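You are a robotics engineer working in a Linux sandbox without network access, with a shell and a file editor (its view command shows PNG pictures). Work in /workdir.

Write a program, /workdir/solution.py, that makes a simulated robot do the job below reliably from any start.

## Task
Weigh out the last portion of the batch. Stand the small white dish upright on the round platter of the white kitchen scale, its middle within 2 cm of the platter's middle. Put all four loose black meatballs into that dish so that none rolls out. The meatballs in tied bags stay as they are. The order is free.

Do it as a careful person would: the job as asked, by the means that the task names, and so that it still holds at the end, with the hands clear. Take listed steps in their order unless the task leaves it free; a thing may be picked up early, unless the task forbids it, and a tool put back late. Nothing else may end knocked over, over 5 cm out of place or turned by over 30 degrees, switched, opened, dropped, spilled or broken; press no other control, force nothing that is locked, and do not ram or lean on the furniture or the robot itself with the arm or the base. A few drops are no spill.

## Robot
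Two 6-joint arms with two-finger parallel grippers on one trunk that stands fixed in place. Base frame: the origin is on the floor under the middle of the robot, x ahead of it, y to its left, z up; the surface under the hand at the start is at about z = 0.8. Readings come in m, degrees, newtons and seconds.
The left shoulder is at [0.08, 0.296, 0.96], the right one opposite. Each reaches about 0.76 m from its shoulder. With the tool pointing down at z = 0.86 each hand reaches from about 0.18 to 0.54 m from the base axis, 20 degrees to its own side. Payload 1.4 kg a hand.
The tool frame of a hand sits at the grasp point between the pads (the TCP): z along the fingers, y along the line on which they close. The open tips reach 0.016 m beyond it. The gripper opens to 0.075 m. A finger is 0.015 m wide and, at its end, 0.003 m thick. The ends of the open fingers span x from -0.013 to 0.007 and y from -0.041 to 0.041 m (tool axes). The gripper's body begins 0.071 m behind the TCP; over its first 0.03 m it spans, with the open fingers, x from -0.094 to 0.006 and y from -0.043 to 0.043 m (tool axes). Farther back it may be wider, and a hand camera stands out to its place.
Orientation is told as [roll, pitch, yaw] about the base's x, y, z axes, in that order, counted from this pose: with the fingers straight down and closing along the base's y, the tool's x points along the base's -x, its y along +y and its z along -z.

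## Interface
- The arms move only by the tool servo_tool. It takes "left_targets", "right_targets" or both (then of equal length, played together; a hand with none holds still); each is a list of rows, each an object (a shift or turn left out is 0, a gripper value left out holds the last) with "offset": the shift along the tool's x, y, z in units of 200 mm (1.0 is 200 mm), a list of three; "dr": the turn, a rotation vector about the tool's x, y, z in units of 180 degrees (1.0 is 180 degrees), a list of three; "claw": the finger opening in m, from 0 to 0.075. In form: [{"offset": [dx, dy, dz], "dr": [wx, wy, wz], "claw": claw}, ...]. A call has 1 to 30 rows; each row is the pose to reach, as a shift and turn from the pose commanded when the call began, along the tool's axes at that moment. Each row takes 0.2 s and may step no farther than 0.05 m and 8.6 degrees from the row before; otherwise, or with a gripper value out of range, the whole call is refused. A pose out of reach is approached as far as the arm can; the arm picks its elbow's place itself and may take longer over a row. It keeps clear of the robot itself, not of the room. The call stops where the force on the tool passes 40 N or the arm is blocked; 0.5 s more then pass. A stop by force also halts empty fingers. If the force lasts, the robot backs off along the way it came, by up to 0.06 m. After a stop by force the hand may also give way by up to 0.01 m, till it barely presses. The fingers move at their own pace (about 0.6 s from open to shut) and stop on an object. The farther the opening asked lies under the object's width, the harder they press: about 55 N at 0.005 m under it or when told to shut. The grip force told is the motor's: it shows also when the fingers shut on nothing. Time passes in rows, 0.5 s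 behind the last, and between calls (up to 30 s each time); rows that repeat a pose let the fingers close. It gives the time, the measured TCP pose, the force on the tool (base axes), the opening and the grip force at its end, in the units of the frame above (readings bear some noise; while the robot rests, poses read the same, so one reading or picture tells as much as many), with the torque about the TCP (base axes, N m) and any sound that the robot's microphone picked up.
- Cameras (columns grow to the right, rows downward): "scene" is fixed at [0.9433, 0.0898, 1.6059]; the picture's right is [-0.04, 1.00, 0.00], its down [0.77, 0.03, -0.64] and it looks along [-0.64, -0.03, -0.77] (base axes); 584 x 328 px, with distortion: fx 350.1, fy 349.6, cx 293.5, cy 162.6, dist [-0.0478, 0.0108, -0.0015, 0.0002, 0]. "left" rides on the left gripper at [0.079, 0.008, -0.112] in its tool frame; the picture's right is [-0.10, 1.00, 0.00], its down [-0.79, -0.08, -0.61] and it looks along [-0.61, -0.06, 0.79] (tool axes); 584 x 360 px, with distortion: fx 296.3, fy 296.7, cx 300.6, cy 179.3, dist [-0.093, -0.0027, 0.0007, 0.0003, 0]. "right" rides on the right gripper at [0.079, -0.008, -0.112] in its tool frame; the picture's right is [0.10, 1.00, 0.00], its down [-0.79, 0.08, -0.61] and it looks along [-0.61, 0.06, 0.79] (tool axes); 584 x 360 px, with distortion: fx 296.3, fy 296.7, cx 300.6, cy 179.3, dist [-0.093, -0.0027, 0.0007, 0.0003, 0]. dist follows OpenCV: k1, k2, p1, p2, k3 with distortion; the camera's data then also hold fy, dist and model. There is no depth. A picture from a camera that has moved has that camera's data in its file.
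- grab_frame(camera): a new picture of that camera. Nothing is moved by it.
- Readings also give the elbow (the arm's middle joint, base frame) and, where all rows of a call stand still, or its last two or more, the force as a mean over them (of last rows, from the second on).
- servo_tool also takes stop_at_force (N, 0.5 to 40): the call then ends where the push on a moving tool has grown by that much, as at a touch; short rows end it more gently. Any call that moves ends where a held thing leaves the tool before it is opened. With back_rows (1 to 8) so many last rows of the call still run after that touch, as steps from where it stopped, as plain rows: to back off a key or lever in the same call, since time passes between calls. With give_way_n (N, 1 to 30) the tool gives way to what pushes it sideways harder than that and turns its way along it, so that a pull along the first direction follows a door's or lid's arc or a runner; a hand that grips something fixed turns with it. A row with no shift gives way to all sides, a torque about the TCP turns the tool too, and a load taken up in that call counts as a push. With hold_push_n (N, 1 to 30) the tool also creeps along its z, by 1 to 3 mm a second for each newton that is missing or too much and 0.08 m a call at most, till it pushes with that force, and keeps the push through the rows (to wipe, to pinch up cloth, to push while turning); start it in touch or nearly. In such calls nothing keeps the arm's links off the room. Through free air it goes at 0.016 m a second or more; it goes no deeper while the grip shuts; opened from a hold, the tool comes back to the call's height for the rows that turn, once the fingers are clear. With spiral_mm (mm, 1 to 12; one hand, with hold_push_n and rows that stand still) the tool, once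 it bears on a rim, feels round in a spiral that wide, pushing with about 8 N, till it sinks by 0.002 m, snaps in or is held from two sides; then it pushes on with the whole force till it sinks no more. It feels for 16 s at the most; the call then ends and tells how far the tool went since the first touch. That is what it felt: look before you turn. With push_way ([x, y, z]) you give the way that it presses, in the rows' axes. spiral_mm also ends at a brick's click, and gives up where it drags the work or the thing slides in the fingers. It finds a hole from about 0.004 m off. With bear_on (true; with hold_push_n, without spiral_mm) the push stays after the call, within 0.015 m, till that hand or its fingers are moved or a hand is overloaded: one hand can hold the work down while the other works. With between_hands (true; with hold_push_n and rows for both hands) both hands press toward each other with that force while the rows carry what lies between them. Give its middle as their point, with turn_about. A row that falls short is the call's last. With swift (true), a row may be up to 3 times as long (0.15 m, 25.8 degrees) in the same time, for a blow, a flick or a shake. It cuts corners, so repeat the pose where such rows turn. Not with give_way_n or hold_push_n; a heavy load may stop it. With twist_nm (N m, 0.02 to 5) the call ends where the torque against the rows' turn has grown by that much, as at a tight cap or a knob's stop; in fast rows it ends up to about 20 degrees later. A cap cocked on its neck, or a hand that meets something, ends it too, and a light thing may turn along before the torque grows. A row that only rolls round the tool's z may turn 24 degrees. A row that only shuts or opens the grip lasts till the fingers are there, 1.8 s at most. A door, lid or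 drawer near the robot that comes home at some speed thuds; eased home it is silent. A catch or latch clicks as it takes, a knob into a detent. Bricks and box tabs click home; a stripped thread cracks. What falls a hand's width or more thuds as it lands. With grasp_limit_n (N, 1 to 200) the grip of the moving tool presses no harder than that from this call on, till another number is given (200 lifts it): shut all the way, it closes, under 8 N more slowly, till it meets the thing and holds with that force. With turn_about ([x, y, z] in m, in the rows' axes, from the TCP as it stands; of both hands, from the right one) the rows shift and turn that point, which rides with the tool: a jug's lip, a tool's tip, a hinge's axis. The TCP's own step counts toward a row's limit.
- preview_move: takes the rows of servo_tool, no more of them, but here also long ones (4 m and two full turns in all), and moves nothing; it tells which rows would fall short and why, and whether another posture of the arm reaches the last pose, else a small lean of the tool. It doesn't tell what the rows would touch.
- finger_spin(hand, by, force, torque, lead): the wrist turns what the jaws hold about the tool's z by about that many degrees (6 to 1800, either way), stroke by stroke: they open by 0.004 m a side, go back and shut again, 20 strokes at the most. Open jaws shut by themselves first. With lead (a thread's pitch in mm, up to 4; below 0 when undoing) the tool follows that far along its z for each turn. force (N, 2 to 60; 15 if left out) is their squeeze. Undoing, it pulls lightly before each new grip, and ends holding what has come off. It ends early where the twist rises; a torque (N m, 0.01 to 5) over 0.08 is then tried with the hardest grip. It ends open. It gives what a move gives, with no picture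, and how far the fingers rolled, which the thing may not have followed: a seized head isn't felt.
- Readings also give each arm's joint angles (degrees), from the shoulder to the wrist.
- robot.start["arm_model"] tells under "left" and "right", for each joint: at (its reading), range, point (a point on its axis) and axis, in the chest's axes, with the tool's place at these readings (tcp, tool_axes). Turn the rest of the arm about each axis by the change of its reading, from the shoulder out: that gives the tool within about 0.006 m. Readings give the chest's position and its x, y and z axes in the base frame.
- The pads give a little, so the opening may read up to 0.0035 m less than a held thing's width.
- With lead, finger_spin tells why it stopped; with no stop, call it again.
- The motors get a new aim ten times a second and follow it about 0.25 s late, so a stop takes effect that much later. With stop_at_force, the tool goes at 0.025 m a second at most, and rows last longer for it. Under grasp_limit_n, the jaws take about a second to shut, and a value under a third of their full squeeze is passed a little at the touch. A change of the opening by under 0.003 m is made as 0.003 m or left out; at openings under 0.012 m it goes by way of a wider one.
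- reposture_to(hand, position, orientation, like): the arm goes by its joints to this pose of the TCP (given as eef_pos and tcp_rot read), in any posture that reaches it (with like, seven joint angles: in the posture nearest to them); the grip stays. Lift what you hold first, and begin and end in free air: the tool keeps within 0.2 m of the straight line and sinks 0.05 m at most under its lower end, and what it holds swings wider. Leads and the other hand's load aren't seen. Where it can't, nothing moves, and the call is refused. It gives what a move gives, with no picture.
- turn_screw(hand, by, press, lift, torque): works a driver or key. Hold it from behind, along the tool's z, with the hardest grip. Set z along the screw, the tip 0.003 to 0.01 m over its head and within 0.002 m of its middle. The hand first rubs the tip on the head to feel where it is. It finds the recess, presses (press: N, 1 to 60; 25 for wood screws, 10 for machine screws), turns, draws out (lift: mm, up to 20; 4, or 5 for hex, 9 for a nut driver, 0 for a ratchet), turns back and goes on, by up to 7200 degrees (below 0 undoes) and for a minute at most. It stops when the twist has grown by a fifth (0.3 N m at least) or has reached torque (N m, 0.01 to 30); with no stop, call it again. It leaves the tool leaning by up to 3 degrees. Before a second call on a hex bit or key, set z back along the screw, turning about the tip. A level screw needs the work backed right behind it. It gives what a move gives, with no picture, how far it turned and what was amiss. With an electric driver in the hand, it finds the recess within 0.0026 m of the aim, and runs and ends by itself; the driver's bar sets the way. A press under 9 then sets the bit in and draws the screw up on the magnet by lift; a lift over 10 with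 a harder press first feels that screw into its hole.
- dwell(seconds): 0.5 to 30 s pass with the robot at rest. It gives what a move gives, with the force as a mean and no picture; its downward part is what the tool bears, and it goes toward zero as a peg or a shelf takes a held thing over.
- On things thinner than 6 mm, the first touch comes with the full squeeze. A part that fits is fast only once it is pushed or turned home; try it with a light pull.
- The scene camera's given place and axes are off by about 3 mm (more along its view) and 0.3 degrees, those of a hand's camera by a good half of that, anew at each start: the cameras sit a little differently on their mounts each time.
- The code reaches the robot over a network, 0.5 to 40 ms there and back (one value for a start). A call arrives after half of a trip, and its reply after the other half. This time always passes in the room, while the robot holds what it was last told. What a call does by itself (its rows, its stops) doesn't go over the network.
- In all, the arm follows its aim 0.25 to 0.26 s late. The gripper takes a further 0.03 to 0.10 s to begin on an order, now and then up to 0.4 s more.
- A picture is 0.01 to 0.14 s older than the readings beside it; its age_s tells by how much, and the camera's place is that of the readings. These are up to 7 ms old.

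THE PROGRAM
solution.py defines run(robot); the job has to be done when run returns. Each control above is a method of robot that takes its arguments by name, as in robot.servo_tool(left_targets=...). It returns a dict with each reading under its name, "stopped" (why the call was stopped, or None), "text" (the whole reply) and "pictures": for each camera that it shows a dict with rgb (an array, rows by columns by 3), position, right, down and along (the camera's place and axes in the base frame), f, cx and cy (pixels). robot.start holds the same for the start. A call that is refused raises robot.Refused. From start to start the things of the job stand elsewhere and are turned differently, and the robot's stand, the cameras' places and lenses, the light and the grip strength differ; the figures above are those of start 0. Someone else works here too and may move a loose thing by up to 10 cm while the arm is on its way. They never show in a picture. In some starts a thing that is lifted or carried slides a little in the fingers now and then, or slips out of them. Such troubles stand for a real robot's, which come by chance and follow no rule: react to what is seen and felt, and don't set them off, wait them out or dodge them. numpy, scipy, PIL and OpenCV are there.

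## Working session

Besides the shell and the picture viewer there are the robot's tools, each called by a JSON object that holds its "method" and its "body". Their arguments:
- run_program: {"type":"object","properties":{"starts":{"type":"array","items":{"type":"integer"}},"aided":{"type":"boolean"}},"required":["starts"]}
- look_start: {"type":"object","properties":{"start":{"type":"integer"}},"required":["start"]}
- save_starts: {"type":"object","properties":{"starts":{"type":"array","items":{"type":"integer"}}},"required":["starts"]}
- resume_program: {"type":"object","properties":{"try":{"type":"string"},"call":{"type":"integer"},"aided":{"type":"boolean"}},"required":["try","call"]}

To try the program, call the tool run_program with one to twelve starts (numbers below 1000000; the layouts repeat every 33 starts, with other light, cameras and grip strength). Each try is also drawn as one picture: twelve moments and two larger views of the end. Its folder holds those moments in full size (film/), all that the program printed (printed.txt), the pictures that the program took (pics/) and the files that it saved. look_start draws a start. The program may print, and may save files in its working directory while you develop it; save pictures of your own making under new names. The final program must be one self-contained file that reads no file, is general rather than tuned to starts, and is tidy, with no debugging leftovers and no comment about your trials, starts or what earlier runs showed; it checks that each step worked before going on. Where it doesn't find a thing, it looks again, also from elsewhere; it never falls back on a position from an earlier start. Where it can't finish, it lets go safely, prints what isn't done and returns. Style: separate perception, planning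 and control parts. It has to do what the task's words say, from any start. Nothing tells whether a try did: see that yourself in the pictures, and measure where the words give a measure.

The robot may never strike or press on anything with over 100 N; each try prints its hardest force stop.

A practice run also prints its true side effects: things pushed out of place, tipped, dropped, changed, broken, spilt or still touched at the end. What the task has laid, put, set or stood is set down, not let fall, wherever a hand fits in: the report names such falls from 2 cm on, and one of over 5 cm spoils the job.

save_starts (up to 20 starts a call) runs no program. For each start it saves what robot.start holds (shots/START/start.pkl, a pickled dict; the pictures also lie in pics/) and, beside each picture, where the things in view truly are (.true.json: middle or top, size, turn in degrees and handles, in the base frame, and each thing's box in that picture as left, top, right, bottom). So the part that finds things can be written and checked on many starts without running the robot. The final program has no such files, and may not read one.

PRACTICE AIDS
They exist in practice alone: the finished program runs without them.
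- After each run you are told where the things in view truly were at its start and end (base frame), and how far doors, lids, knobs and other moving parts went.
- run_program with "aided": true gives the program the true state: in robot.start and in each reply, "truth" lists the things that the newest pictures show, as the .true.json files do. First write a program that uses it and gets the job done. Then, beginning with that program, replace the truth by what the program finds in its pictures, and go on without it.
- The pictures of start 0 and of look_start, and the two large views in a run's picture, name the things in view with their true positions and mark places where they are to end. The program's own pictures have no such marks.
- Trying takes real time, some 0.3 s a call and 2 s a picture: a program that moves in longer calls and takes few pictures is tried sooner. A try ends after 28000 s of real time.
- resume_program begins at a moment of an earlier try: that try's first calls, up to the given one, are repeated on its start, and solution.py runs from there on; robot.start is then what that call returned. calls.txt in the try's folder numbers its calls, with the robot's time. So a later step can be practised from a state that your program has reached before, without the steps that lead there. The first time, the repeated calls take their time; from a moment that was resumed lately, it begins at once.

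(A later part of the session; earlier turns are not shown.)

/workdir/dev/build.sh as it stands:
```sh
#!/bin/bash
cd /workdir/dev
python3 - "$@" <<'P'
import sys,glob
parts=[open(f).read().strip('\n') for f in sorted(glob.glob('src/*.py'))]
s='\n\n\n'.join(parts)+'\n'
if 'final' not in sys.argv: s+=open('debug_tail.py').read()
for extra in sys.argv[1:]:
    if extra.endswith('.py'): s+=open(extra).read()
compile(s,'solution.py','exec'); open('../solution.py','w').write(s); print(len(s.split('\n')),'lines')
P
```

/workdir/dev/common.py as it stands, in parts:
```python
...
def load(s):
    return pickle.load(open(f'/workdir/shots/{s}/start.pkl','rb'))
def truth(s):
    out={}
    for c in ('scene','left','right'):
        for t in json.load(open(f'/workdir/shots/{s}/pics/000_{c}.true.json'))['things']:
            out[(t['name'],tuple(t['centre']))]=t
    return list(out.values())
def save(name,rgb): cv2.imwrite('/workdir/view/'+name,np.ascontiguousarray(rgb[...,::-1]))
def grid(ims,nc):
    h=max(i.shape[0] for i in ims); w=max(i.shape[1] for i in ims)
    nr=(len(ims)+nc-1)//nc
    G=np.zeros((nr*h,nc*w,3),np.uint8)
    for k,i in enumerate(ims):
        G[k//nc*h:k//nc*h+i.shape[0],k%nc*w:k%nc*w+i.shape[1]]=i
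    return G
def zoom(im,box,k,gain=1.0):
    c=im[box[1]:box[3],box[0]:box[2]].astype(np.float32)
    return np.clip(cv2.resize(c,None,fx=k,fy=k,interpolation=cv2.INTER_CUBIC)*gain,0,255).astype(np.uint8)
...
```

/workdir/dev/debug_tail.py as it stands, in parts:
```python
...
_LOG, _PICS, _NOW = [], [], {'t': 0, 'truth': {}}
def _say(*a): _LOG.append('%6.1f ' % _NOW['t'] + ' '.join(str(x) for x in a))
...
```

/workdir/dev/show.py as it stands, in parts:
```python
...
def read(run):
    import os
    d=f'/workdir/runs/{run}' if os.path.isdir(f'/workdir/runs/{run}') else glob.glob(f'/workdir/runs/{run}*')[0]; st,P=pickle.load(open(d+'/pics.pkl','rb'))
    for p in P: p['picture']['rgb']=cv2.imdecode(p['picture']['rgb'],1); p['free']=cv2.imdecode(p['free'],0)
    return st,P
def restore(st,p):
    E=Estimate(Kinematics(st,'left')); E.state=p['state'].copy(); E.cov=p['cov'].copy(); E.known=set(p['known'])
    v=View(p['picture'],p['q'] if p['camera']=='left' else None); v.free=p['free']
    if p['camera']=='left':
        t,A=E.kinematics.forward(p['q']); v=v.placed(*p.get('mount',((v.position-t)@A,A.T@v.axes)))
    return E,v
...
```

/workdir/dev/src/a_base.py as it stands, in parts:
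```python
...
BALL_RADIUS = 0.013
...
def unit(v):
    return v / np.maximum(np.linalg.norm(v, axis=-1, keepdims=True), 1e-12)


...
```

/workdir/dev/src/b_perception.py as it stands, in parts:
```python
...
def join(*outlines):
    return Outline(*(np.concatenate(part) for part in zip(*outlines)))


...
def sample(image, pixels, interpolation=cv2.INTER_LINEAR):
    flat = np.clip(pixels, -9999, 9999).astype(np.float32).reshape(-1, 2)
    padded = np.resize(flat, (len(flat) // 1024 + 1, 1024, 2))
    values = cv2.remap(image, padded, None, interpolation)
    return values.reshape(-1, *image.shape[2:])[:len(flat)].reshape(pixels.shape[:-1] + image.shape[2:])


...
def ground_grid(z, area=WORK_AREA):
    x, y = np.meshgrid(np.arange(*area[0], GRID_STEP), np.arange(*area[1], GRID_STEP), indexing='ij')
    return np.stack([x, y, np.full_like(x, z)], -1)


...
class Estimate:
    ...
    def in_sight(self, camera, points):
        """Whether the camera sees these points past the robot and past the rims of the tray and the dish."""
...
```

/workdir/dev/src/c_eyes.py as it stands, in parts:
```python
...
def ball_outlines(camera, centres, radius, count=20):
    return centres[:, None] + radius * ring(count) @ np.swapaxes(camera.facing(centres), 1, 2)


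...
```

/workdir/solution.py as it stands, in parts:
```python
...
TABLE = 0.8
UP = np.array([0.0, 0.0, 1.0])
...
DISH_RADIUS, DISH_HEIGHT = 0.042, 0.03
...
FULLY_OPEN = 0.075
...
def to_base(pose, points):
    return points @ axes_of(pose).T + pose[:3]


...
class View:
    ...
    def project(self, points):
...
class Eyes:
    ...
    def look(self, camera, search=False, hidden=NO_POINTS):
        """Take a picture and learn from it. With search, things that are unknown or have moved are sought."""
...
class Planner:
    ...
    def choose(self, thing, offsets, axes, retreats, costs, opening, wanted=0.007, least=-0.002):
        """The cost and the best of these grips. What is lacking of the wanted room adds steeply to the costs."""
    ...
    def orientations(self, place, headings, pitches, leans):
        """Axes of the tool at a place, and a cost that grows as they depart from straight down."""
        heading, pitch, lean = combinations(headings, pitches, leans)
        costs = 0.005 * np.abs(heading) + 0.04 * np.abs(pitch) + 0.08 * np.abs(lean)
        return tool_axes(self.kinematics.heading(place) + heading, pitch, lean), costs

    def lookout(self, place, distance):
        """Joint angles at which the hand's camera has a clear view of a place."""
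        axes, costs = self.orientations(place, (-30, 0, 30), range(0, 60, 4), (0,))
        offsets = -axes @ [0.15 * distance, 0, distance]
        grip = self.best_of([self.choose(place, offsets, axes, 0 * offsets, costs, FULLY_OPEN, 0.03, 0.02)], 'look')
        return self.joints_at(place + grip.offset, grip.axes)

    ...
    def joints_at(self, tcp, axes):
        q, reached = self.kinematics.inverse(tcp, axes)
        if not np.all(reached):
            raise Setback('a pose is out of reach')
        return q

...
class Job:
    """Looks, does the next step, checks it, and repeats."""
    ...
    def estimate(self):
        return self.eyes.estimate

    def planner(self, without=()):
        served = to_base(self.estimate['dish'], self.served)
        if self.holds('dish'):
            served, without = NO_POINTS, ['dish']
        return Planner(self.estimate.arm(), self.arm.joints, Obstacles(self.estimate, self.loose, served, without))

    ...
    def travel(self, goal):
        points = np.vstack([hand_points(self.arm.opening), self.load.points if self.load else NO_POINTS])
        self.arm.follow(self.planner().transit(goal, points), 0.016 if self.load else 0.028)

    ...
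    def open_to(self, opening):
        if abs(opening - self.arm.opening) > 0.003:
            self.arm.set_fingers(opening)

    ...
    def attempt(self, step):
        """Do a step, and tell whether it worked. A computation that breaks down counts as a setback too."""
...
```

```bash
cd /workdir/dev; cat show.py | head -40; cat > t_perch.py <<'E'
import glob,pickle,re,sys,numpy as np
np.set_printoptions(precision=0,suppress=True,linewidth=200)
rows=[]
for run in sorted(glob.glob('/workdir/runs/*_start*')):
    n=int(run.split('/')[-1][:3])
    if n<int(sys.argv[1]): continue
    try: st,P=pickle.load(open(run+'/pics.pkl','rb'))
    except Exception: continue
    seq=[]
    for p in P:
        if p['camera']=='scene' and p['step']=='survey' and p['truth'].get('dip dish') and p['truth'].get('black meatball'):
            c=np.array(p['truth']['dip dish'][0]['centre']); B=np.array([b['centre'] for b in p['truth']['black meatball']])
            if c[2]<.83: continue
            B=(B-c+[0,0,.015])*1e3; B=B[np.linalg.norm(B[:,:2],axis=1)<40]
            if len(B) and (not seq or len(B)!=len(seq[-1])): seq.append(B)
    if not seq: continue
    log=open(run+'/dbg.txt').read()
    spots=[np.array(m.split(),float) for m in re.findall(r'spot \[([^\]]*)\]',log)]
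    print(run.split('/')[-1],'zmax %.0f'%seq[-1][:,2].max(),' | '.join(str(np.sort(np.linalg.norm(B[:,:2],axis=1))) for B in seq),' drops',np.array([s[2]-21 for s in spots]))
E
python3 t_perch.py 80 | tail -120
```

```text
import sys,glob
from common import *
exec(source('abc'))
def read(run):
    import os
    d=f'/workdir/runs/{run}' if os.path.isdir(f'/workdir/runs/{run}') else glob.glob(f'/workdir/runs/{run}*')[0]; st,P=pickle.load(open(d+'/pics.pkl','rb'))
    for p in P: p['picture']['rgb']=cv2.imdecode(p['picture']['rgb'],1); p['free']=cv2.imdecode(p['free'],0)
    return st,P
def restore(st,p):
    E=Estimate(Kinematics(st,'left')); E.state=p['state'].copy(); E.cov=p['cov'].copy(); E.known=set(p['known'])
    v=View(p['picture'],p['q'] if p['camera']=='left' else None); v.free=p['free']
    if p['camera']=='left':
        t,A=E.kinematics.forward(p['q']); v=v.placed(*p.get('mount',((v.position-t)@A,A.T@v.axes)))
    return E,v
if __name__=='__main__':
    st,P=read(sys.argv[1]); ims=[]; raw='raw' in sys.argv
    for i in [int(a) for a in sys.argv[2:] if a.lstrip('-').isdigit()]:
        p=P[i]; E,v=restore(st,p); im=p['picture']['rgb'].copy() if raw or not E.known else overlay(p['picture']['rgb'],E,v,sorted(E.known),1,extra=p['balls'])
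        cv2.putText(im,f"{i} {p['step']}",(3,im.shape[0]-6),0,.5,(255,255,0),1); ims.append(im)
    save('a.png',grid(ims,3 if len(ims)>4 else 2))
080_start32 zmax 22 [17. 18. 22.] | [17. 18. 20. 21.]  drops [6.]
081_start32 zmax 22 [17. 22.] | [17. 19. 22.] | [17. 18. 19. 22.]  drops [15. 15.]
082_start32 zmax 22 [17. 22.] | [17. 17. 22.] | [17. 18. 20. 22.]  drops [15. 15.]
084_start32 zmax 21 [17. 18. 22.] | [14. 18. 21. 22.]  drops [15.]
085_start32 zmax 22 [17. 17. 22.] | [17. 19. 19. 22.]  drops [12. 15.]
086_start32 zmax 21 [10. 17. 22.] | [17. 18. 19. 22.]  drops [17.]
090_start26 zmax 22 [22.] | [19. 22.] | [18. 20. 21.] | [18. 19. 21. 22.]  drops [ 6.  6. 15. 17.]
090_start27 zmax 22 [18.] | [15. 21.] | [15. 21. 21.] | [15. 19. 21. 21.]  drops [ 6. 12.  9. 15.]
090_start28 zmax 22 [21.] | [16. 21.] | [16. 20. 21.] | [16. 20. 21. 21.]  drops [ 9. 12. 15. 13.]
090_start29 zmax 22 [12.] | [10. 19.] | [11. 19. 19.] | [17. 19. 20. 24.]  drops [ 9.  9. 15. 15.]
090_start30 zmax 21 [14.] | [16. 17.] | [16. 17. 18.] | [16. 19. 21. 21.]  drops [12. 12. 15. 19. 15.]
090_start31 zmax 22 [4.] | [14. 15.] | [14. 16. 21.] | [14. 19. 21. 22.]  drops [ 9. 14. 19. 15.]
094_start32 zmax 22 [17. 17. 21. 21.]  drops []
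095_start32 zmax 22 [17. 17. 21. 21.]  drops []
096_start26 zmax 22 [18. 19. 21. 22.]  drops []
097_start26 zmax 22 [18. 19. 21. 22.]  drops []
098_start0 zmax 22 [17.] | [13. 17.] | [14. 15. 20.] | [15. 18. 20. 21.]  drops [ 9. 12. 12. 21.]
098_start1 zmax 22 [2.] | [10. 20.] | [11. 20. 23.] | [13. 19. 21. 22.]  drops [ 9. 11. 15. 18.]
098_start10 zmax 21 [18.] | [20. 21.] | [ 7. 20. 21.] | [16. 20. 22. 22.]  drops [ 9. 12. 15. 18.]
098_start11 zmax 22 [21.] | [17. 21.] | [17. 21. 21.] | [17. 19. 21. 21.]  drops [ 9. 15. 12. 18.]
098_start2 zmax 21 [21.] | [19. 20.] | [17. 20. 21.] | [17. 20. 20. 20.]  drops [ 6.  9.  9. 18.]
098_start3 zmax 21 [21.] | [18. 21.] | [16. 18. 21.] | [16. 20. 21. 22.]  drops [ 6. 12. 12. 23.]
098_start4 zmax 22 [8.] | [12. 19.] | [13. 19. 22.] | [15. 19. 22. 22.]  drops [12. 12. 12. 18.]
098_start5 zmax 22 [22.] | [20. 22.] | [20. 20. 22.] | [15. 20. 21. 22.]  drops [ 9. 12.  9. 18.]
098_start6 zmax 22 [14.] | [14. 18.] | [14. 18. 21.] | [12. 18. 20. 21.]  drops [ 6.  6. 15. 19.]
098_start7 zmax 22 [21.] | [18. 21.] | [17. 21. 21.] | [17. 21. 21. 22.]  drops [ 9. 12.  6. 18.]
098_start8 zmax 22 [7.] | [ 8. 20.] | [12. 19. 20.] | [13. 21. 21. 21.]  drops [ 6. 12. 18. 18.]
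098_start9 zmax 21 [5.] | [ 5. 21.] | [16. 19. 20.] | [18. 19. 19. 22.]  drops [ 9. 15. 14. 21.]
099_start12 zmax 22 [7.] | [14. 15.] | [14. 14. 19.] | [18. 19. 19. 19.]  drops [ 9. 12. 12. 21.]
099_start13 zmax 22 [21.] | [20. 21.] | [20. 21. 21.] | [20. 20. 21. 21.]  drops [ 6. 15. 12. 18.]
099_start14 zmax 22 [6.] | [16. 17.] | [15. 18. 19.] | [15. 20. 20. 22.]  drops [ 6.  6. 18. 18.]
099_start15 zmax 21 [7.] | [10. 19.] | [12. 19. 22.] | [19. 19. 20. 22.]  drops [ 6. 12. 18. 23.]
099_start16 zmax 22 [22.] | [19. 21.] | [19. 19. 21.] | [18. 19. 19. 22.]  drops [12. 18. 15. 18.]
099_start17 zmax 21 [14.] | [18. 19.] | [18. 18. 19.] | [18. 19. 20. 21.]  drops [ 9. 12.  6. 18.]
099_start18 zmax 21 [14.] | [15. 20.] | [15. 20. 20.] | [18. 19. 20. 21.]  drops [12.  9.  9. 18.]
099_start19 zmax 22 [13.] | [15. 18.] | [15. 18. 21.] | [18. 18. 19. 21.]  drops [ 6.  9. 12. 12.]
099_start20 zmax 22 [22.] | [17. 22.] | [17. 20. 22.] | [17. 20. 20. 22.]  drops [ 6.  6. 12. 18.]
099_start21 zmax 21 [12.] | [16. 17.] | [16. 17. 20.] | [19. 19. 20. 20.]  drops [ 9.  6. 15. 21.]
099_start8 zmax 22 [9.] | [13. 19.] | [13. 20. 23.] | [14. 20. 22. 22.]  drops [ 6.  6. 12. 15.]
100_start22 zmax 22 [20.] | [21. 22.] | [18. 21. 22.] | [18. 21. 22. 22.]  drops [ 9. 15. 12. 18.]
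100_start23 zmax 21 [2.] | [ 9. 19.] | [13. 17. 19.] | [16. 18. 19. 21.]  drops [12. 16. 18. 21.]
100_start24 zmax 21 [3.] | [13. 19.] | [13. 19. 19.] | [18. 19. 20. 21.]  drops [12. 14. 15. 18.]
100_start25 zmax 22 [13.] | [14. 20.] | [14. 16. 19.] | [14. 20. 20. 21.]  drops [ 6. 12. 18. 19.]
100_start26 zmax 22 [22.] | [20. 22.] | [13. 20. 22.] | [17. 20. 21. 22.]  drops [ 9. 12.  9. 18.]
100_start27 zmax 22 [14.] | [15. 21.] | [15. 17. 21.] | [17. 19. 20. 21.]  drops [ 9. 15. 15. 18.]
100_start28 zmax 21 [21.] | [14. 21.] | [14. 20. 22.] | [14. 20. 21. 22.]  drops [12.  6. 18. 18.]
100_start29 zmax 22 [13.] | [13. 20.] | [14. 20. 23.] | [16. 20. 22. 22.]  drops [ 6. 18. 12. 18.]
100_start30 zmax 22 [19.] | [17. 21.] | [17. 19. 21.] | [17. 19. 21. 21.]  drops [ 9. 15. 12. 18.]
100_start31 zmax 22 [13.] | [13. 19.] | [13. 19. 20.] | [14. 19. 21. 23.]  drops [ 6. 12. 18. 23.]
100_start32 zmax 21 [21.] | [18. 21.] | [19. 20. 21.] | [18. 18. 20. 21.]  drops [ 6. 12. 15. 18.]
101_start12 zmax 22 [16.] | [18. 22.] | [19. 21. 22.] | [19. 21. 21. 22.]  drops [ 9. 12. 15. 18. 18.]
101_start22 zmax 22 [7.] | [13. 14.] | [13. 19. 21.] | [17. 20. 20. 21.]  drops [12. 12. 12. 20. 20.]
101_start25 zmax 21 [10.] | [10. 19.] | [17. 18. 19.] | [17. 19. 19. 21.]  drops [ 6. 12. 18. 16. 22.]
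101_start27 zmax 21 [20.] | [20. 21.] | [15. 20. 21.]  drops [ 9. 15.  9. 12.]
101_start28 zmax 21 [21.] | [16. 21.] | [20. 21. 22.] | [19. 20. 21. 22.]  drops [ 9. 12. 12. 15. 18.]
101_start29 zmax 22 [20.] | [16. 20.] | [16. 20. 21.] | [14. 15. 21. 22.]  drops [ 6. 12.  9. 15. 18.]
102_start14 zmax 21 [19.] | [20. 20.] | [20. 21. 21.] | [19. 20. 21. 21.]  drops [ 6. 12. 12. 12.]
102_start16 zmax 22 [20.] | [16. 20.] | [16. 18. 20.] | [17. 18. 20. 21.]  drops [12. 12. 12. 18.]
102_start17 zmax 22 [16.] | [12. 19.] | [14. 17. 19.] | [18. 19. 19. 19.]  drops [ 9. 12. 15. 18.]
102_start22 zmax 22 [13.] | [15. 15.] | [15. 15. 21.] | [14. 17. 21. 21.]  drops [ 6. 15. 18. 21.]
102_start23 zmax 21 [14.] | [10. 21.] | [15. 16. 19.] | [17. 18. 19. 19.]  drops [12.  6. 14. 21.]
102_start27 zmax 22 [16.] | [17. 20.] | [17. 19. 20.] | [17. 19. 21. 21.]  drops [ 9. 18.  9. 18.]
102_start3 zmax 22 [6.] | [12. 19.] | [13. 19. 20.] | [14. 19. 21. 21.]  drops [ 9.  6. 15. 18.]
102_start5 zmax 21 [22.] | [15. 22.] | [15. 16. 22.] | [15. 18. 19. 22.]  drops [ 6. 12. 15. 18.]
103_start1 zmax 22 [11.] | [14. 20.] | [14. 19. 20.] | [16. 19. 20. 22.]  drops [ 6. 18. 18. 21.]
103_start12 zmax 22 [14.] | [14. 20.] | [15. 20. 21.] | [18. 19. 20. 20.]  drops [ 9. 15. 15. 18.]
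103_start20 zmax 21 [6.] | [ 9. 21.] | [10. 20. 21.] | [17. 18. 20. 21.]  drops [ 9. 10. 12. 18.]
103_start25 zmax 22 [13.] | [14. 21.] | [14. 20. 21.] | [14. 20. 21. 21.]  drops [ 6. 15. 15. 18.]
103_start4 zmax 21 [20.] | [17. 21.] | [19. 21. 21.] | [19. 21. 21. 22.]  drops [ 9.  9. 15. 18.]
103_start9 zmax 22 [22.] | [17. 22.] | [17. 18. 22.] | [17. 18. 21. 22.]  drops [12. 15. 15. 18.]
104_start11 zmax 21 [20.] | [17. 22.] | [17. 21. 22.] | [17. 19. 21. 22.]  drops [ 9. 12. 12. 18.]
104_start19 zmax 22 [14.] | [14. 20.] | [15. 20. 20.] | [16. 20. 20. 21.]  drops [ 9.  6. 15. 18.]
104_start4 zmax 22 [21.] | [11. 21.] | [13. 19. 21.] | [14. 18. 19. 22.]  drops [ 9. 12. 18. 18.]
104_start7 zmax 22 [19.] | [19. 20.] | [14. 20. 20.] | [14. 20. 20. 21.]  drops [ 6. 15. 12. 18.]
105_start2 zmax 19 [5.]  drops [6.]
105_start3 zmax 21 [15.] | [17. 19.]  drops [12.  9.]
106_start100 zmax 21 [17.] | [17. 20.] | [17. 19. 20.] | [14. 19. 19. 21.]  drops [ 6. 12. 15. 18.]
106_start101 zmax 22 [17.] | [19. 21.] | [15. 19. 21.] | [15. 19. 19. 22.]  drops [ 6. 15.  9. 18.]
106_start102 zmax 22 [20.] | [19. 20.] | [19. 20. 21.] | [19. 20. 21. 21.]  drops [ 9. 12. 12. 18.]
106_start103 zmax 22 [16.] | [16. 19.] | [11. 18. 19.] | [17. 19. 20. 20.]  drops [12. 15. 18. 23.]
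106_start104 zmax 21 [21.] | [ 9. 21.] | [ 9. 16. 21.] | [15. 16. 22. 23.]  drops [ 9.  9.  9. 18.]
106_start105 zmax 22 [20.] | [19. 21.] | [19. 20. 21.] | [17. 19. 21. 21.]  drops [12. 12. 15. 18.]
106_start106 zmax 22 [16.] | [17. 20.] | [17. 20. 21.] | [14. 19. 21. 21.]  drops [ 6. 18. 12. 18.]
106_start107 zmax 21 [9.] | [ 9. 17.] | [12. 18. 18.] | [18. 19. 20. 21.]  drops [ 6.  6. 18. 23.]
106_start108 zmax 22 [3.] | [12. 17.] | [13. 17. 21.] | [13. 19. 21. 21.]  drops [ 9. 14. 18. 18.]
106_start109 zmax 21 [21.] | [16. 21.] | [16. 20. 21.] | [17. 21. 22. 22.]  drops [ 9. 12. 12. 18.]
106_start110 zmax 21 [18.] | [20. 21.] | [14. 21. 21.] | [14. 20. 21. 21.]  drops [ 6. 15. 12. 18.]
106_start111 zmax 21 [12.] | [11. 20.] | [11. 20. 21.] | [15. 19. 20. 23.]  drops [ 9. 12. 12. 19.]
```

```bash
cd /workdir/dev; cp ../solution.py /workdir/dev/solution_final_108.py; tail -3 ../runs/108_start2009/calls.txt; tail -3 ../runs/107_start1007/calls.txt; grep -n grab_frame ../runs/108_start2009/calls.txt | sed -n '24,36p'; grep -n grab_frame ../runs/107_start1007/calls.txt | tail -9; python3 - <<'E'
from common import *
for t in truth(0):
    if t['name'] in('black meatball','dip dish'): print({k:v for k,v in t.items() if k!='box'})
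E
cat > x_views.py <<'E'

def _views(self):
    self.attempt(self.park_other_arm)
    self.delivered = 4
    self.travel(self.planner().lookout(np.array([0.36, 0.15, TABLE]), 0.22))
    self.open_to(FULLY_OPEN)
    for camera in ('scene', 'left'): self.eyes.look(camera, search=True)
    _NOW['step'] = 'view'
    for heading, pitch in itertools.product((-90, -45, 0, 45, 90), (10, 35)):
        P = self.planner(); place = to_base(self.estimate['dish'], DISH_HEIGHT * UP)
        axes, costs = P.orientations(place, (heading,), (pitch, pitch + 5, pitch + 10), (-36, -24, -12, 0, 12, 24, 36))
        offsets = -axes @ [0.02, 0, 0.065]
        cost, grip = P.choose(place, offsets, axes, 0 * offsets, costs, FULLY_OPEN, 0.025, 0.018)
        _say('VIEW', heading, pitch, cost)
        if grip:
            self.attempt(lambda: self.travel(P.joints_at(place + grip.offset, grip.axes)))
            self.eyes.look('left')
Job.run = _views
E
./build.sh x_views.py
```

```text
249 321.7 s servo_tool
250 321.7 s grab_frame
251 321.8 s grab_frame
221 282.7 s servo_tool
222 282.7 s grab_frame
223 282.8 s grab_frame
154:154 202.2 s grab_frame
164:164 214.5 s grab_frame
165:165 214.5 s grab_frame
168:168 219.2 s grab_frame
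171:171 222.8 s grab_frame
209:209 268.4 s grab_frame
211:211 270.5 s grab_frame
220:220 281.9 s grab_frame
221:221 282.0 s grab_frame
223:223 285.7 s grab_frame
224:224 285.8 s grab_frame
227:227 291.0 s grab_frame
228:228 291.5 s grab_frame
165:165 214.9 s grab_frame
172:172 224.4 s grab_frame
173:173 224.5 s grab_frame
176:176 228.7 s grab_frame
179:179 232.3 s grab_frame
210:210 267.6 s grab_frame
212:212 270.0 s grab_frame
222:222 282.7 s grab_frame
223:223 282.8 s grab_frame
{'name': 'dip dish', 'centre': [0.359, 0.149, 0.815], 'size': [0.085, 0.083, 0.03], 'yaw': -91.0, 'tilt': 0, 'foot_top_z': [0.8, 0.83]}
{'name': 'black meatball', 'centre': [0.596, 0.17, 0.814], 'size': [0.029, 0.026, 0.026], 'yaw': -14.0, 'tilt': 0, 'foot_top_z': [0.801, 0.828]}
{'name': 'black meatball', 'centre': [0.625, 0.115, 0.814], 'size': [0.029, 0.023, 0.026], 'yaw': -173.0, 'tilt': 0, 'foot_top_z': [0.801, 0.827]}
{'name': 'black meatball', 'centre': [0.589, 0.229, 0.814], 'size': [0.028, 0.024, 0.026], 'yaw': 145.0, 'tilt': 0, 'foot_top_z': [0.801, 0.827]}
{'name': 'black meatball', 'centre': [0.638, 0.226, 0.815], 'size': [0.027, 0.025, 0.026], 'yaw': -56.0, 'tilt': 0, 'foot_top_z': [0.801, 0.828]}
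1583 lines
```

{"method": "resume_program", "body": {"try": "108_start2009", "call": 221, "aided": true}}

```text
start 2009: the program ran to its end; ended at 311 s after 22 calls; force stops 0; side effects: none; picture: runs/109_start2009/film.png
truly, at the start (base frame, m): dip dish middle [0.346, 0.226, 0.815], turned -121.0 degrees; scale platter middle [0.465, -0.08, 0.834], turned -90.0 degrees; black meatball middle [0.546, 0.17, 0.814], turned -14.0 degrees; black meatball middle [0.575, 0.115, 0.814], turned -173.0 degrees; black meatball middle [0.539, 0.229, 0.814], turned 145.0 degrees; black meatball middle [0.588, 0.226, 0.815], turned -56.0 degrees; light key middle [0.349, -0.136, 0.828], slid to -0.0 (shut 0.0, open 0.001); tare key middle [0.349, -0.114, 0.828], slid to -0.0 (shut 0.0, open 0.001); power key middle [0.349, -0.092, 0.828], slid to -0.0 (shut 0.0, open 0.001); kitchen scale middle [0.43, -0.08, 0.816], turned -90.0 degrees; zip bag of flour middle [0.543, -0.53, 0.828], turned -76.0 degrees; tied meatball bag middle [0.662, -0.267, 0.839], turned -90.0 degrees; zip bag of flour middle [0.551, -0.536, 0.82], turned -83.0 degrees; zip bag of flour middle [0.559, -0.542, 0.812], turned -93.0 degrees; pack of plastic bags middle [0.669, -0.413, 0.811], turned -92.0 degrees; zip bag of flour middle [0.567, -0.546, 0.804], turned -86.0 degrees
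truly, at the end (base frame, m): dip dish middle [0.463, -0.082, 0.853], turned 153.0 degrees; scale platter middle [0.465, -0.08, 0.834], turned -90.0 degrees; black meatball middle [0.454, -0.1, 0.86], turned -115.0 degrees; black meatball middle [0.473, -0.079, 0.857], turned -127.0 degrees; black meatball middle [0.475, -0.058, 0.873], turned -165.0 degrees; black meatball middle [0.443, -0.076, 0.86], turned -46.0 degrees; kitchen scale middle [0.43, -0.08, 0.816], turned -90.0 degrees; power key middle [0.349, -0.092, 0.828], slid to -0.0 (shut 0.0, open 0.001); tare key middle [0.349, -0.114, 0.828], slid to -0.0 (shut 0.0, open 0.001); light key middle [0.349, -0.136, 0.828], slid to -0.0 (shut 0.0, open 0.001); open plastic bag middle [0.703, -0.13, 0.833]; tied meatball bag middle [0.662, -0.267, 0.839], turned -90.0 degrees; zip bag of flour middle [0.543, -0.53, 0.828], turned -76.0 degrees; zip bag of flour middle [0.551, -0.536, 0.82], turned -83.0 degrees; steel tray middle [0.659, 0.18, 0.824], turned -93.0 degrees; zip bag of flour middle [0.559, -0.542, 0.812], turned -93.0 degrees
truly, parts that move: light key slides from 0 (shut) to 1 (open) mm: -0 at the start, -0 to -0 on the way, -0 at the end; tare key slides from 0 (shut) to 1 (open) mm: -0 at the start, -0 to -0 on the way, -0 at the end; power key slides from 0 (shut) to 1 (open) mm: -0 at the start, -0 to -0 on the way, -0 at the end
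```

{"method": "resume_program", "body": {"try": "107_start1007", "call": 223, "aided": true}}

```text
start 1007: the program ran to its end; ended at 314 s after 22 calls; force stops 0; side effects: none; picture: runs/110_start1007/film.png
truly, at the start (base frame, m): dip dish middle [0.39, 0.253, 0.815], turned -49.0 degrees; scale platter middle [0.465, -0.08, 0.834], turned -90.0 degrees; black meatball middle [0.546, 0.17, 0.814], turned -14.0 degrees; black meatball middle [0.575, 0.115, 0.814], turned -173.0 degrees; black meatball middle [0.539, 0.229, 0.814], turned 145.0 degrees; black meatball middle [0.588, 0.226, 0.815], turned -56.0 degrees; light key middle [0.349, -0.136, 0.828], slid to -0.0 (shut 0.0, open 0.001); tare key middle [0.349, -0.114, 0.828], slid to -0.0 (shut 0.0, open 0.001); power key middle [0.349, -0.092, 0.828], slid to -0.0 (shut 0.0, open 0.001); kitchen scale middle [0.43, -0.08, 0.816], turned -90.0 degrees; zip bag of flour middle [0.543, -0.53, 0.828], turned -76.0 degrees; tied meatball bag middle [0.662, -0.267, 0.839], turned -90.0 degrees; zip bag of flour middle [0.551, -0.536, 0.82], turned -83.0 degrees; zip bag of flour middle [0.559, -0.542, 0.812], turned -93.0 degrees; pack of plastic bags middle [0.669, -0.413, 0.811], turned -92.0 degrees; zip bag of flour middle [0.567, -0.546, 0.804], turned -86.0 degrees
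truly, at the end (base frame, m): dip dish middle [0.464, -0.086, 0.853], turned -150.0 degrees; scale platter middle [0.465, -0.08, 0.834], turned -90.0 degrees; black meatball middle [0.458, -0.105, 0.859], turned -136.0 degrees; black meatball middle [0.471, -0.08, 0.857], turned -125.0 degrees; black meatball middle [0.464, -0.06, 0.871], turned 53.0 degrees; black meatball middle [0.443, -0.082, 0.859], turned -62.0 degrees; kitchen scale middle [0.43, -0.08, 0.816], turned -90.0 degrees; power key middle [0.349, -0.092, 0.828], slid to -0.0 (shut 0.0, open 0.001); tare key middle [0.349, -0.114, 0.828], slid to -0.0 (shut 0.0, open 0.001); light key middle [0.349, -0.136, 0.828], slid to -0.0 (shut 0.0, open 0.001); open plastic bag middle [0.703, -0.13, 0.833]; tied meatball bag middle [0.662, -0.267, 0.839], turned -90.0 degrees; zip bag of flour middle [0.543, -0.53, 0.828], turned -76.0 degrees; zip bag of flour middle [0.551, -0.536, 0.82], turned -83.0 degrees; steel tray middle [0.659, 0.18, 0.824], turned -93.0 degrees; zip bag of flour middle [0.559, -0.542, 0.812], turned -93.0 degrees
truly, parts that move: light key slides from 0 (shut) to 1 (open) mm: -0 at the start, -0 to -0 on the way, -0 at the end; tare key slides from 0 (shut) to 1 (open) mm: -0 at the start, -0 to -0 on the way, -0 at the end; power key slides from 0 (shut) to 1 (open) mm: -0 at the start, -0 to -0 on the way, -0 at the end
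```

```bash
cd /workdir/dev; cp solution_final_108.py ../solution.py; grep VIEW ../runs/109_start2009/dbg.txt | tr '\n' ';'; cat > t_views.py <<'E'
from show import *
ims=[]
for run in sys.argv[1:]:
    st,P=read(run)
    for p in P:
        if p['step']!='view': continue
        E,v=restore(st,p); cam=E.camera(v); c=to_base(E['dish'],DISH_HEIGHT*UP); uv=cam.project(c).astype(int)
        d=cam.position-c; el=np.degrees(np.arcsin(d[2]/np.linalg.norm(d))); az=np.degrees(np.arctan2(d[1],d[0]))
        im=zoom(np.pad(p['picture']['rgb'],((100,100),(100,100),(0,0))),(uv[0]+20,uv[1]+35,uv[0]+180,uv[1]+165),1.6,1.3)
        cv2.putText(im,'az %.0f el %.0f d %.0f'%(az,el,np.linalg.norm(d)*1e3),(3,14),0,.5,(255,255,0),1); ims.append(im)
save('a.png',grid(ims,4))
E
python3 t_views.py 109_start2009 110_start1007
```

```text
 283.9 VIEW -90 10 4.393653672756271; 291.5 VIEW -90 35 4.078254573424398; 293.4 VIEW -45 10 2.6207571337331603; 296.4 VIEW -45 35 1.8587227586633372; 298.1 VIEW 0 10 inf; 298.1 VIEW 0 35 1.9441011069699554; 300.9 VIEW 45 10 2.553987361323478; 303.6 VIEW 45 35 1.8597273671836043; 305.3 VIEW 90 10 3.389775408527869; 308.5 VIEW 90 35 4.063532127940056;
```

View /workdir/view/a.png

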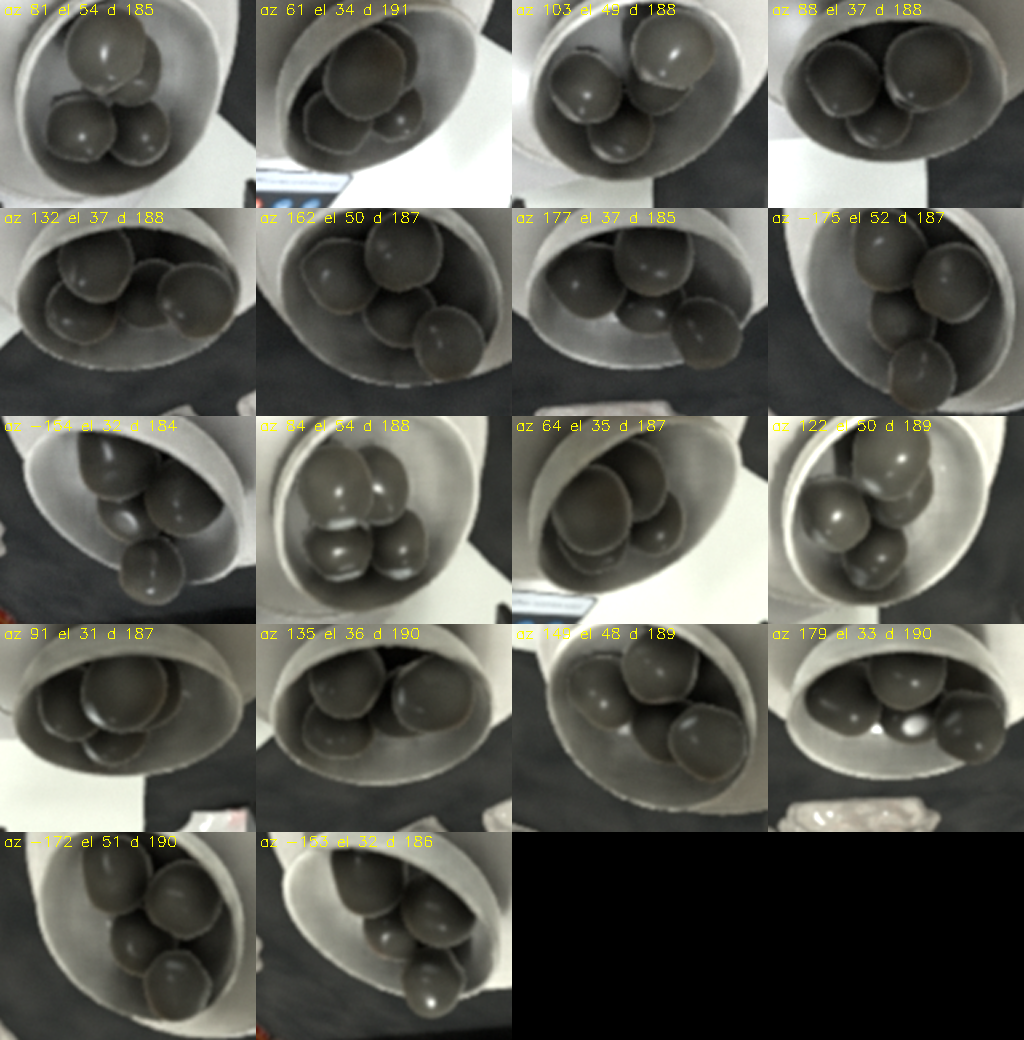

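```bash
cd /workdir/dev; ./build.sh
```

```text
1565 lines
```

{"method": "run_program", "body": {"starts": [2009,1007], "aided": true}}

```text
start 2009: the program ran to its end; ended at 267 s after 216 calls; force stops 0; side effects: none; picture: runs/111_start2009/film.png
truly, at the start (base frame, m): dip dish middle [0.346, 0.226, 0.815], turned -121.0 degrees; scale platter middle [0.465, -0.08, 0.834], turned -90.0 degrees; black meatball middle [0.546, 0.17, 0.814], turned -14.0 degrees; black meatball middle [0.575, 0.115, 0.814], turned -173.0 degrees; black meatball middle [0.539, 0.229, 0.814], turned 145.0 degrees; black meatball middle [0.588, 0.226, 0.815], turned -56.0 degrees; light key middle [0.349, -0.136, 0.828], slid to -0.0 (shut 0.0, open 0.001); tare key middle [0.349, -0.114, 0.828], slid to -0.0 (shut 0.0, open 0.001); power key middle [0.349, -0.092, 0.828], slid to -0.0 (shut 0.0, open 0.001); kitchen scale middle [0.43, -0.08, 0.816], turned -90.0 degrees; zip bag of flour middle [0.543, -0.53, 0.828], turned -76.0 degrees; tied meatball bag middle [0.662, -0.267, 0.839], turned -90.0 degrees; zip bag of flour middle [0.551, -0.536, 0.82], turned -83.0 degrees; zip bag of flour middle [0.559, -0.542, 0.812], turned -93.0 degrees; pack of plastic bags middle [0.669, -0.413, 0.811], turned -92.0 degrees; zip bag of flour middle [0.567, -0.546, 0.804], turned -86.0 degrees
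truly, at the end (base frame, m): dip dish middle [0.467, -0.08, 0.853], turned 154.0 degrees; scale platter middle [0.465, -0.08, 0.834], turned -90.0 degrees; black meatball middle [0.486, -0.091, 0.86], turned -9.0 degrees; black meatball middle [0.453, -0.094, 0.857], turned -68.0 degrees; black meatball middle [0.454, -0.066, 0.858], turned 162.0 degrees; black meatball middle [0.478, -0.063, 0.859], turned -105.0 degrees; power key middle [0.349, -0.092, 0.828], slid to -0.0 (shut 0.0, open 0.001); kitchen scale middle [0.43, -0.08, 0.816], turned -90.0 degrees; tare key middle [0.349, -0.114, 0.828], slid to -0.0 (shut 0.0, open 0.001); light key middle [0.349, -0.136, 0.828], slid to -0.0 (shut 0.0, open 0.001); zip bag of flour middle [0.543, -0.53, 0.828], turned -76.0 degrees; steel tray middle [0.659, 0.18, 0.824], turned -93.0 degrees; zip bag of flour middle [0.551, -0.536, 0.82], turned -83.0 degrees; zip bag of flour middle [0.559, -0.542, 0.812], turned -93.0 degrees; zip bag of flour middle [0.567, -0.546, 0.804], turned -86.0 degrees; pack of plastic bags middle [0.669, -0.413, 0.811], turned -92.0 degrees
truly, parts that move: light key slides from 0 (shut) to 1 (open) mm: -0 at the start, -0 to -0 on the way, -0 at the end; tare key slides from 0 (shut) to 1 (open) mm: -0 at the start, -0 to -0 on the way, -0 at the end; power key slides from 0 (shut) to 1 (open) mm: -0 at the start, -0 to -0 on the way, -0 at the end
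Done: the dish stands on the platter with all the meatballs in it.

start 1007: the program ran to its end; ended at 276 s after 220 calls; force stops 0; side effects: none; picture: runs/111_start1007/film.png
truly, at the start (base frame, m): dip dish middle [0.39, 0.253, 0.815], turned -49.0 degrees; scale platter middle [0.465, -0.08, 0.834], turned -90.0 degrees; black meatball middle [0.546, 0.17, 0.814], turned -14.0 degrees; black meatball middle [0.575, 0.115, 0.814], turned -173.0 degrees; black meatball middle [0.539, 0.229, 0.814], turned 145.0 degrees; black meatball middle [0.588, 0.226, 0.815], turned -56.0 degrees; light key middle [0.349, -0.136, 0.828], slid to -0.0 (shut 0.0, open 0.001); tare key middle [0.349, -0.114, 0.828], slid to -0.0 (shut 0.0, open 0.001); power key middle [0.349, -0.092, 0.828], slid to -0.0 (shut 0.0, open 0.001); kitchen scale middle [0.43, -0.08, 0.816], turned -90.0 degrees; zip bag of flour middle [0.543, -0.53, 0.828], turned -76.0 degrees; tied meatball bag middle [0.662, -0.267, 0.839], turned -90.0 degrees; zip bag of flour middle [0.551, -0.536, 0.82], turned -83.0 degrees; zip bag of flour middle [0.559, -0.542, 0.812], turned -93.0 degrees; pack of plastic bags middle [0.669, -0.413, 0.811], turned -92.0 degrees; zip bag of flour middle [0.567, -0.546, 0.804], turned -86.0 degrees
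truly, at the end (base frame, m): dip dish middle [0.465, -0.083, 0.853], turned -152.0 degrees; scale platter middle [0.465, -0.08, 0.834], turned -90.0 degrees; black meatball middle [0.444, -0.079, 0.86], turned -33.0 degrees; black meatball middle [0.469, -0.065, 0.857], turned -125.0 degrees; black meatball middle [0.479, -0.092, 0.858], turned 116.0 degrees; black meatball middle [0.455, -0.101, 0.858], turned -142.0 degrees; power key middle [0.349, -0.092, 0.828], slid to -0.0 (shut 0.0, open 0.001); kitchen scale middle [0.43, -0.08, 0.816], turned -90.0 degrees; light key middle [0.349, -0.136, 0.828], slid to -0.0 (shut 0.0, open 0.001); tare key middle [0.349, -0.114, 0.828], slid to -0.0 (shut 0.0, open 0.001); zip bag of flour middle [0.543, -0.53, 0.828], turned -76.0 degrees; zip bag of flour middle [0.551, -0.536, 0.82], turned -83.0 degrees; steel tray middle [0.659, 0.18, 0.824], turned -93.0 degrees; zip bag of flour middle [0.559, -0.542, 0.812], turned -93.0 degrees; zip bag of flour middle [0.567, -0.546, 0.804], turned -86.0 degrees; pack of plastic bags middle [0.669, -0.413, 0.811], turned -92.0 degrees
truly, parts that move: light key slides from 0 (shut) to 1 (open) mm: -0 at the start, -0 to -0 on the way, -0 at the end; tare key slides from 0 (shut) to 1 (open) mm: -0 at the start, -0 to -0 on the way, -0 at the end; power key slides from 0 (shut) to 1 (open) mm: -0 at the start, -0 to -0 on the way, -0 at the end
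Done: the dish stands on the platter with all the meatballs in it.
```

```bash
cd /workdir/dev; cp solution_final_108.py ../solution.py; python3 t_perch.py 111; for r in ../runs/111_*; do echo $r; grep -E "in dish|spot|plan serve" $r/dbg.txt | cut -c1-170; grep LANDED $r/dbg.txt | tail -1; done
```

```text
111_start1007 zmax 22 [5.] | [ 6. 20.] | [12. 20. 21.] | [17. 18. 21. 21.]  drops [ 9. 12. 17. 21.]
111_start2009 zmax 22 [7.] | [14. 19.] | [16. 19. 21.] | [19. 20. 20. 22.]  drops [ 9. 12.  6. 22.]
../runs/111_start1007
   4.7   in dish []
  39.0   in dish []
  68.6   spot [18.4 -7.6 30.1] held [-3.4  0.   7.4]
  68.6   plan serve_ball at [460.8 -82.6 838.1] off [12.5 -4.6 34.7] tilt 30 lean 0 open 37 room 4.3 q [43. 61. 40. 53. 97. 13.]
  88.5   in dish [[4, 0]]
 127.8   spot [-19.9   2.7  32.9] held [-1.6  0.   4.5]
 127.8   plan serve_ball at [463.4 -84.5 838.2] off [-23.4   3.4  36. ] tilt 30 lean 0 open 33 room 4.6 q [ 46.  54.  53.  52. 105.  30.]
 147.5   in dish [[8, -2], [-18, 2]]
 192.1   spot [ -2.7 -19.8  37.7] held [ 2.5 -0.   8.4]
 192.1   plan serve_ball at [463.8 -85.8 838.4] off [ -2.9 -16.   45.6] tilt 42 lean 0 open 33 room 6.4 q [ 37.  57.  47.  50.  58. -42.]
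 212.3   in dish [[8, 6], [-6, -18], [-22, 6]]
 257.8   spot [18.3 -7.6 41.6] held [-0.1 -0.   7.8]
 257.8   plan serve_ball at [464.  -85.4 838.8] off [14.2 -5.5 47.9] tilt 36 lean 0 open 33 room 6.5 q [43. 54. 52. 43. 98. 13.]
 276.1   in dish [[4, 16], [14, -12], [-20, 6], [-10, -20]]
 267.7   LANDED [-0.2 -0.9  0.6] ang 0.7 F [-6.1, 4.7, -0.3]
../runs/111_start2009
   4.7   in dish []
  38.1   in dish []
  63.6   spot [18.5 -7.5 30.1] held [-3.6 -0.   7.8]
  63.6   plan serve_ball at [463.4 -77.6 838.2] off [12.3 -4.2 35.1] tilt 30 lean 0 open 37 room 4.3 q [44. 55. 50. 45. 97. 16.]
  83.0   in dish [[-6, -6]]
 117.7   spot [19.8 -2.4 33. ] held [-3.8 -0.   5.6]
 117.7   plan serve_ball at [463.4 -78.2 838.3] off [14. -1. 36.] tilt 30 lean 0 open 34 room 4.7 q [ 45.  57.  46.  50. 106.  30.]
 137.7   in dish [[14, -4], [-14, -8]]
 186.5   spot [ 2.6 20.  26.8] held [0.5 0.  9.5]
 186.5   plan serve_ball at [463.6 -78.5 838.4] off [ 0.7 22.5 35.8] tilt 22 lean 12 open 32 room 4.9 q [ 44.  53.  52.  53.  86. -43.]
 204.0   in dish [[4, 20], [18, -2], [-10, -8]]
 248.1   spot [-19.9   2.8  43.5] held [-4.2 -0.   4.9]
 248.1   plan serve_ball at [462.8 -80.5 838.6] off [-25.1   4.8  46.8] tilt 22 lean -12 open 33 room 5.5 q [42. 52. 52. 53. 89. 33.]
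 267.3   in dish [[-14, 16], [12, 16], [-10, -10], [18, -8]]
 260.4   LANDED [-0.9 -0.2  1.5] ang 0.4 F [-0.5, 0.0, 2.5]
```

```bash
cd /workdir/dev; rm -rf src_bak_108; cp -r src src_bak_108; cat > t_high.py <<'E'
from show import *
np.set_printoptions(precision=1,suppress=True,linewidth=200)
def roundness(estimate,camera,spots):
    outlines=ball_outlines(camera,spots,BALL_RADIUS,28)
    centres=camera.project(spots)[:,None]; spokes=camera.project(outlines)-centres
    ways,gradient,votes=unit(spokes),camera.gradient(0.8),0
    for share in np.linspace(0.86,1.14,7):
        slopes=sample(gradient,centres+share*spokes)
        across=np.abs((slopes*ways).sum(-1))-2*np.abs(slopes[...,0]*ways[...,1]-slopes[...,1]*ways[...,0])
        votes=np.maximum(votes,np.tanh(across/0.025))
    visible=estimate.in_sight(camera,outlines)
    return (votes*visible).sum(1)/np.maximum(visible.sum(1),22)
grid=np.vstack([ground_grid(z,((-0.03,0.031),)*2).reshape(-1,3) for z in np.arange(0.017,0.046,0.002)])
grid=grid[np.linalg.norm(grid[:,:2],axis=1)<0.031]
for run in sys.argv[1:]:
    st,P=read(run); S=[]; 
    for p in P:
        if p['step']!='view': continue
        E,v=restore(st,p); cam=E.camera(v); S.append(roundness(E,cam,to_base(E['dish'],grid))); T=p['truth']
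    c=np.array(T['dip dish'][0]['centre']); B=np.array([b['centre'] for b in T['black meatball']])-c+[0,0,.015]
    print(run,(B*1e3).round().tolist())
    for trio in ((0,4,7),(2,4,5),(3,4,6),(0,2,5,7),(1,4,8),(2,5),(0,7)):
        s=np.mean([S[i] for i in trio],0); out=[]
        sc=s.copy()
        for k in range(6):
            i=sc.argmax(); out.append('%s %.2f'%((grid[i]*1e3).round().astype(int).tolist(),sc[i])); sc=sc*(np.linalg.norm(grid-grid[i],axis=1)>1.6*BALL_RADIUS)
        print(trio,' | '.join(out))
E
python3 t_high.py 109_start2009 110_start1007
```

```text
109_start2009 [[-9.0, -18.0, 22.0], [10.0, 3.0, 19.0], [12.0, 24.0, 35.0], [-20.0, 6.0, 22.0]]
(0, 4, 7) [12, 24, 33] 0.91 | [-20, 6, 23] 0.91 | [-10, -18, 21] 0.77 | [-14, 24, 43] 0.63 | [8, 2, 21] 0.62 | [-4, 2, 43] 0.56
(2, 4, 5) [-20, 6, 23] 0.92 | [12, 24, 33] 0.90 | [-8, -20, 19] 0.69 | [-20, 22, 37] 0.61 | [10, 0, 17] 0.59 | [-20, -12, 35] 0.57
(3, 4, 6) [-18, 6, 23] 0.91 | [12, 24, 33] 0.89 | [-10, -18, 23] 0.71 | [-18, 24, 37] 0.70 | [12, 4, 17] 0.66 | [-2, 0, 41] 0.52
(0, 2, 5, 7) [-20, 6, 23] 0.94 | [12, 24, 33] 0.91 | [-8, -20, 19] 0.79 | [8, 2, 21] 0.62 | [-18, 24, 45] 0.62 | [-6, 6, 45] 0.56
(1, 4, 8) [12, 24, 33] 0.91 | [-18, 6, 23] 0.76 | [-8, -20, 21] 0.61 | [-4, 14, 43] 0.56 | [6, 2, 17] 0.55 | [28, 8, 17] 0.53
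(2, 5) [-20, 8, 21] 0.95 | [10, 24, 33] 0.90 | [-8, -20, 19] 0.75 | [-14, 8, 45] 0.64 | [-6, 30, 17] 0.59 | [16, 12, 17] 0.59
(0, 7) [-20, 6, 23] 0.93 | [12, 24, 33] 0.92 | [-8, -20, 19] 0.84 | [-14, 24, 43] 0.71 | [8, 2, 21] 0.66 | [-4, 2, 43] 0.64
110_start1007 [[-6.0, -19.0, 21.0], [7.0, 6.0, 19.0], [0.0, 26.0, 33.0], [-21.0, 4.0, 21.0]]
(0, 4, 7) [-2, 26, 31] 0.90 | [-20, 4, 23] 0.88 | [-6, -20, 17] 0.70 | [8, 4, 17] 0.67 | [-18, 20, 45] 0.58 | [-30, 0, 41] 0.52
(2, 4, 5) [-6, 30, 35] 0.92 | [-22, 6, 25] 0.89 | [6, 20, 21] 0.71 | [-16, -14, 37] 0.62 | [-6, -26, 21] 0.58 | [-28, 2, 45] 0.53
(3, 4, 6) [-2, 28, 33] 0.92 | [-20, 4, 21] 0.76 | [2, 6, 19] 0.67 | [-6, -20, 17] 0.64 | [-26, 16, 37] 0.60 | [-24, -18, 33] 0.51
(0, 2, 5, 7) [-20, 4, 19] 0.90 | [-2, 26, 31] 0.87 | [-6, -20, 21] 0.70 | [8, 4, 17] 0.64 | [-26, 14, 37] 0.61 | [-18, -14, 37] 0.52
(1, 4, 8) [-2, 26, 31] 0.90 | [-20, 4, 23] 0.76 | [-6, -18, 19] 0.61 | [6, 6, 19] 0.54 | [-28, 8, 43] 0.48 | [0, -2, 39] 0.46
(2, 5) [-20, 2, 17] 0.92 | [-6, 30, 35] 0.89 | [-28, 12, 35] 0.80 | [8, 22, 17] 0.74 | [-16, -14, 37] 0.68 | [-8, -26, 21] 0.64
(0, 7) [-20, 4, 21] 0.91 | [-2, 26, 31] 0.87 | [-6, -20, 21] 0.81 | [-18, 20, 45] 0.76 | [8, 4, 17] 0.73 | [-20, -20, 37] 0.59
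```

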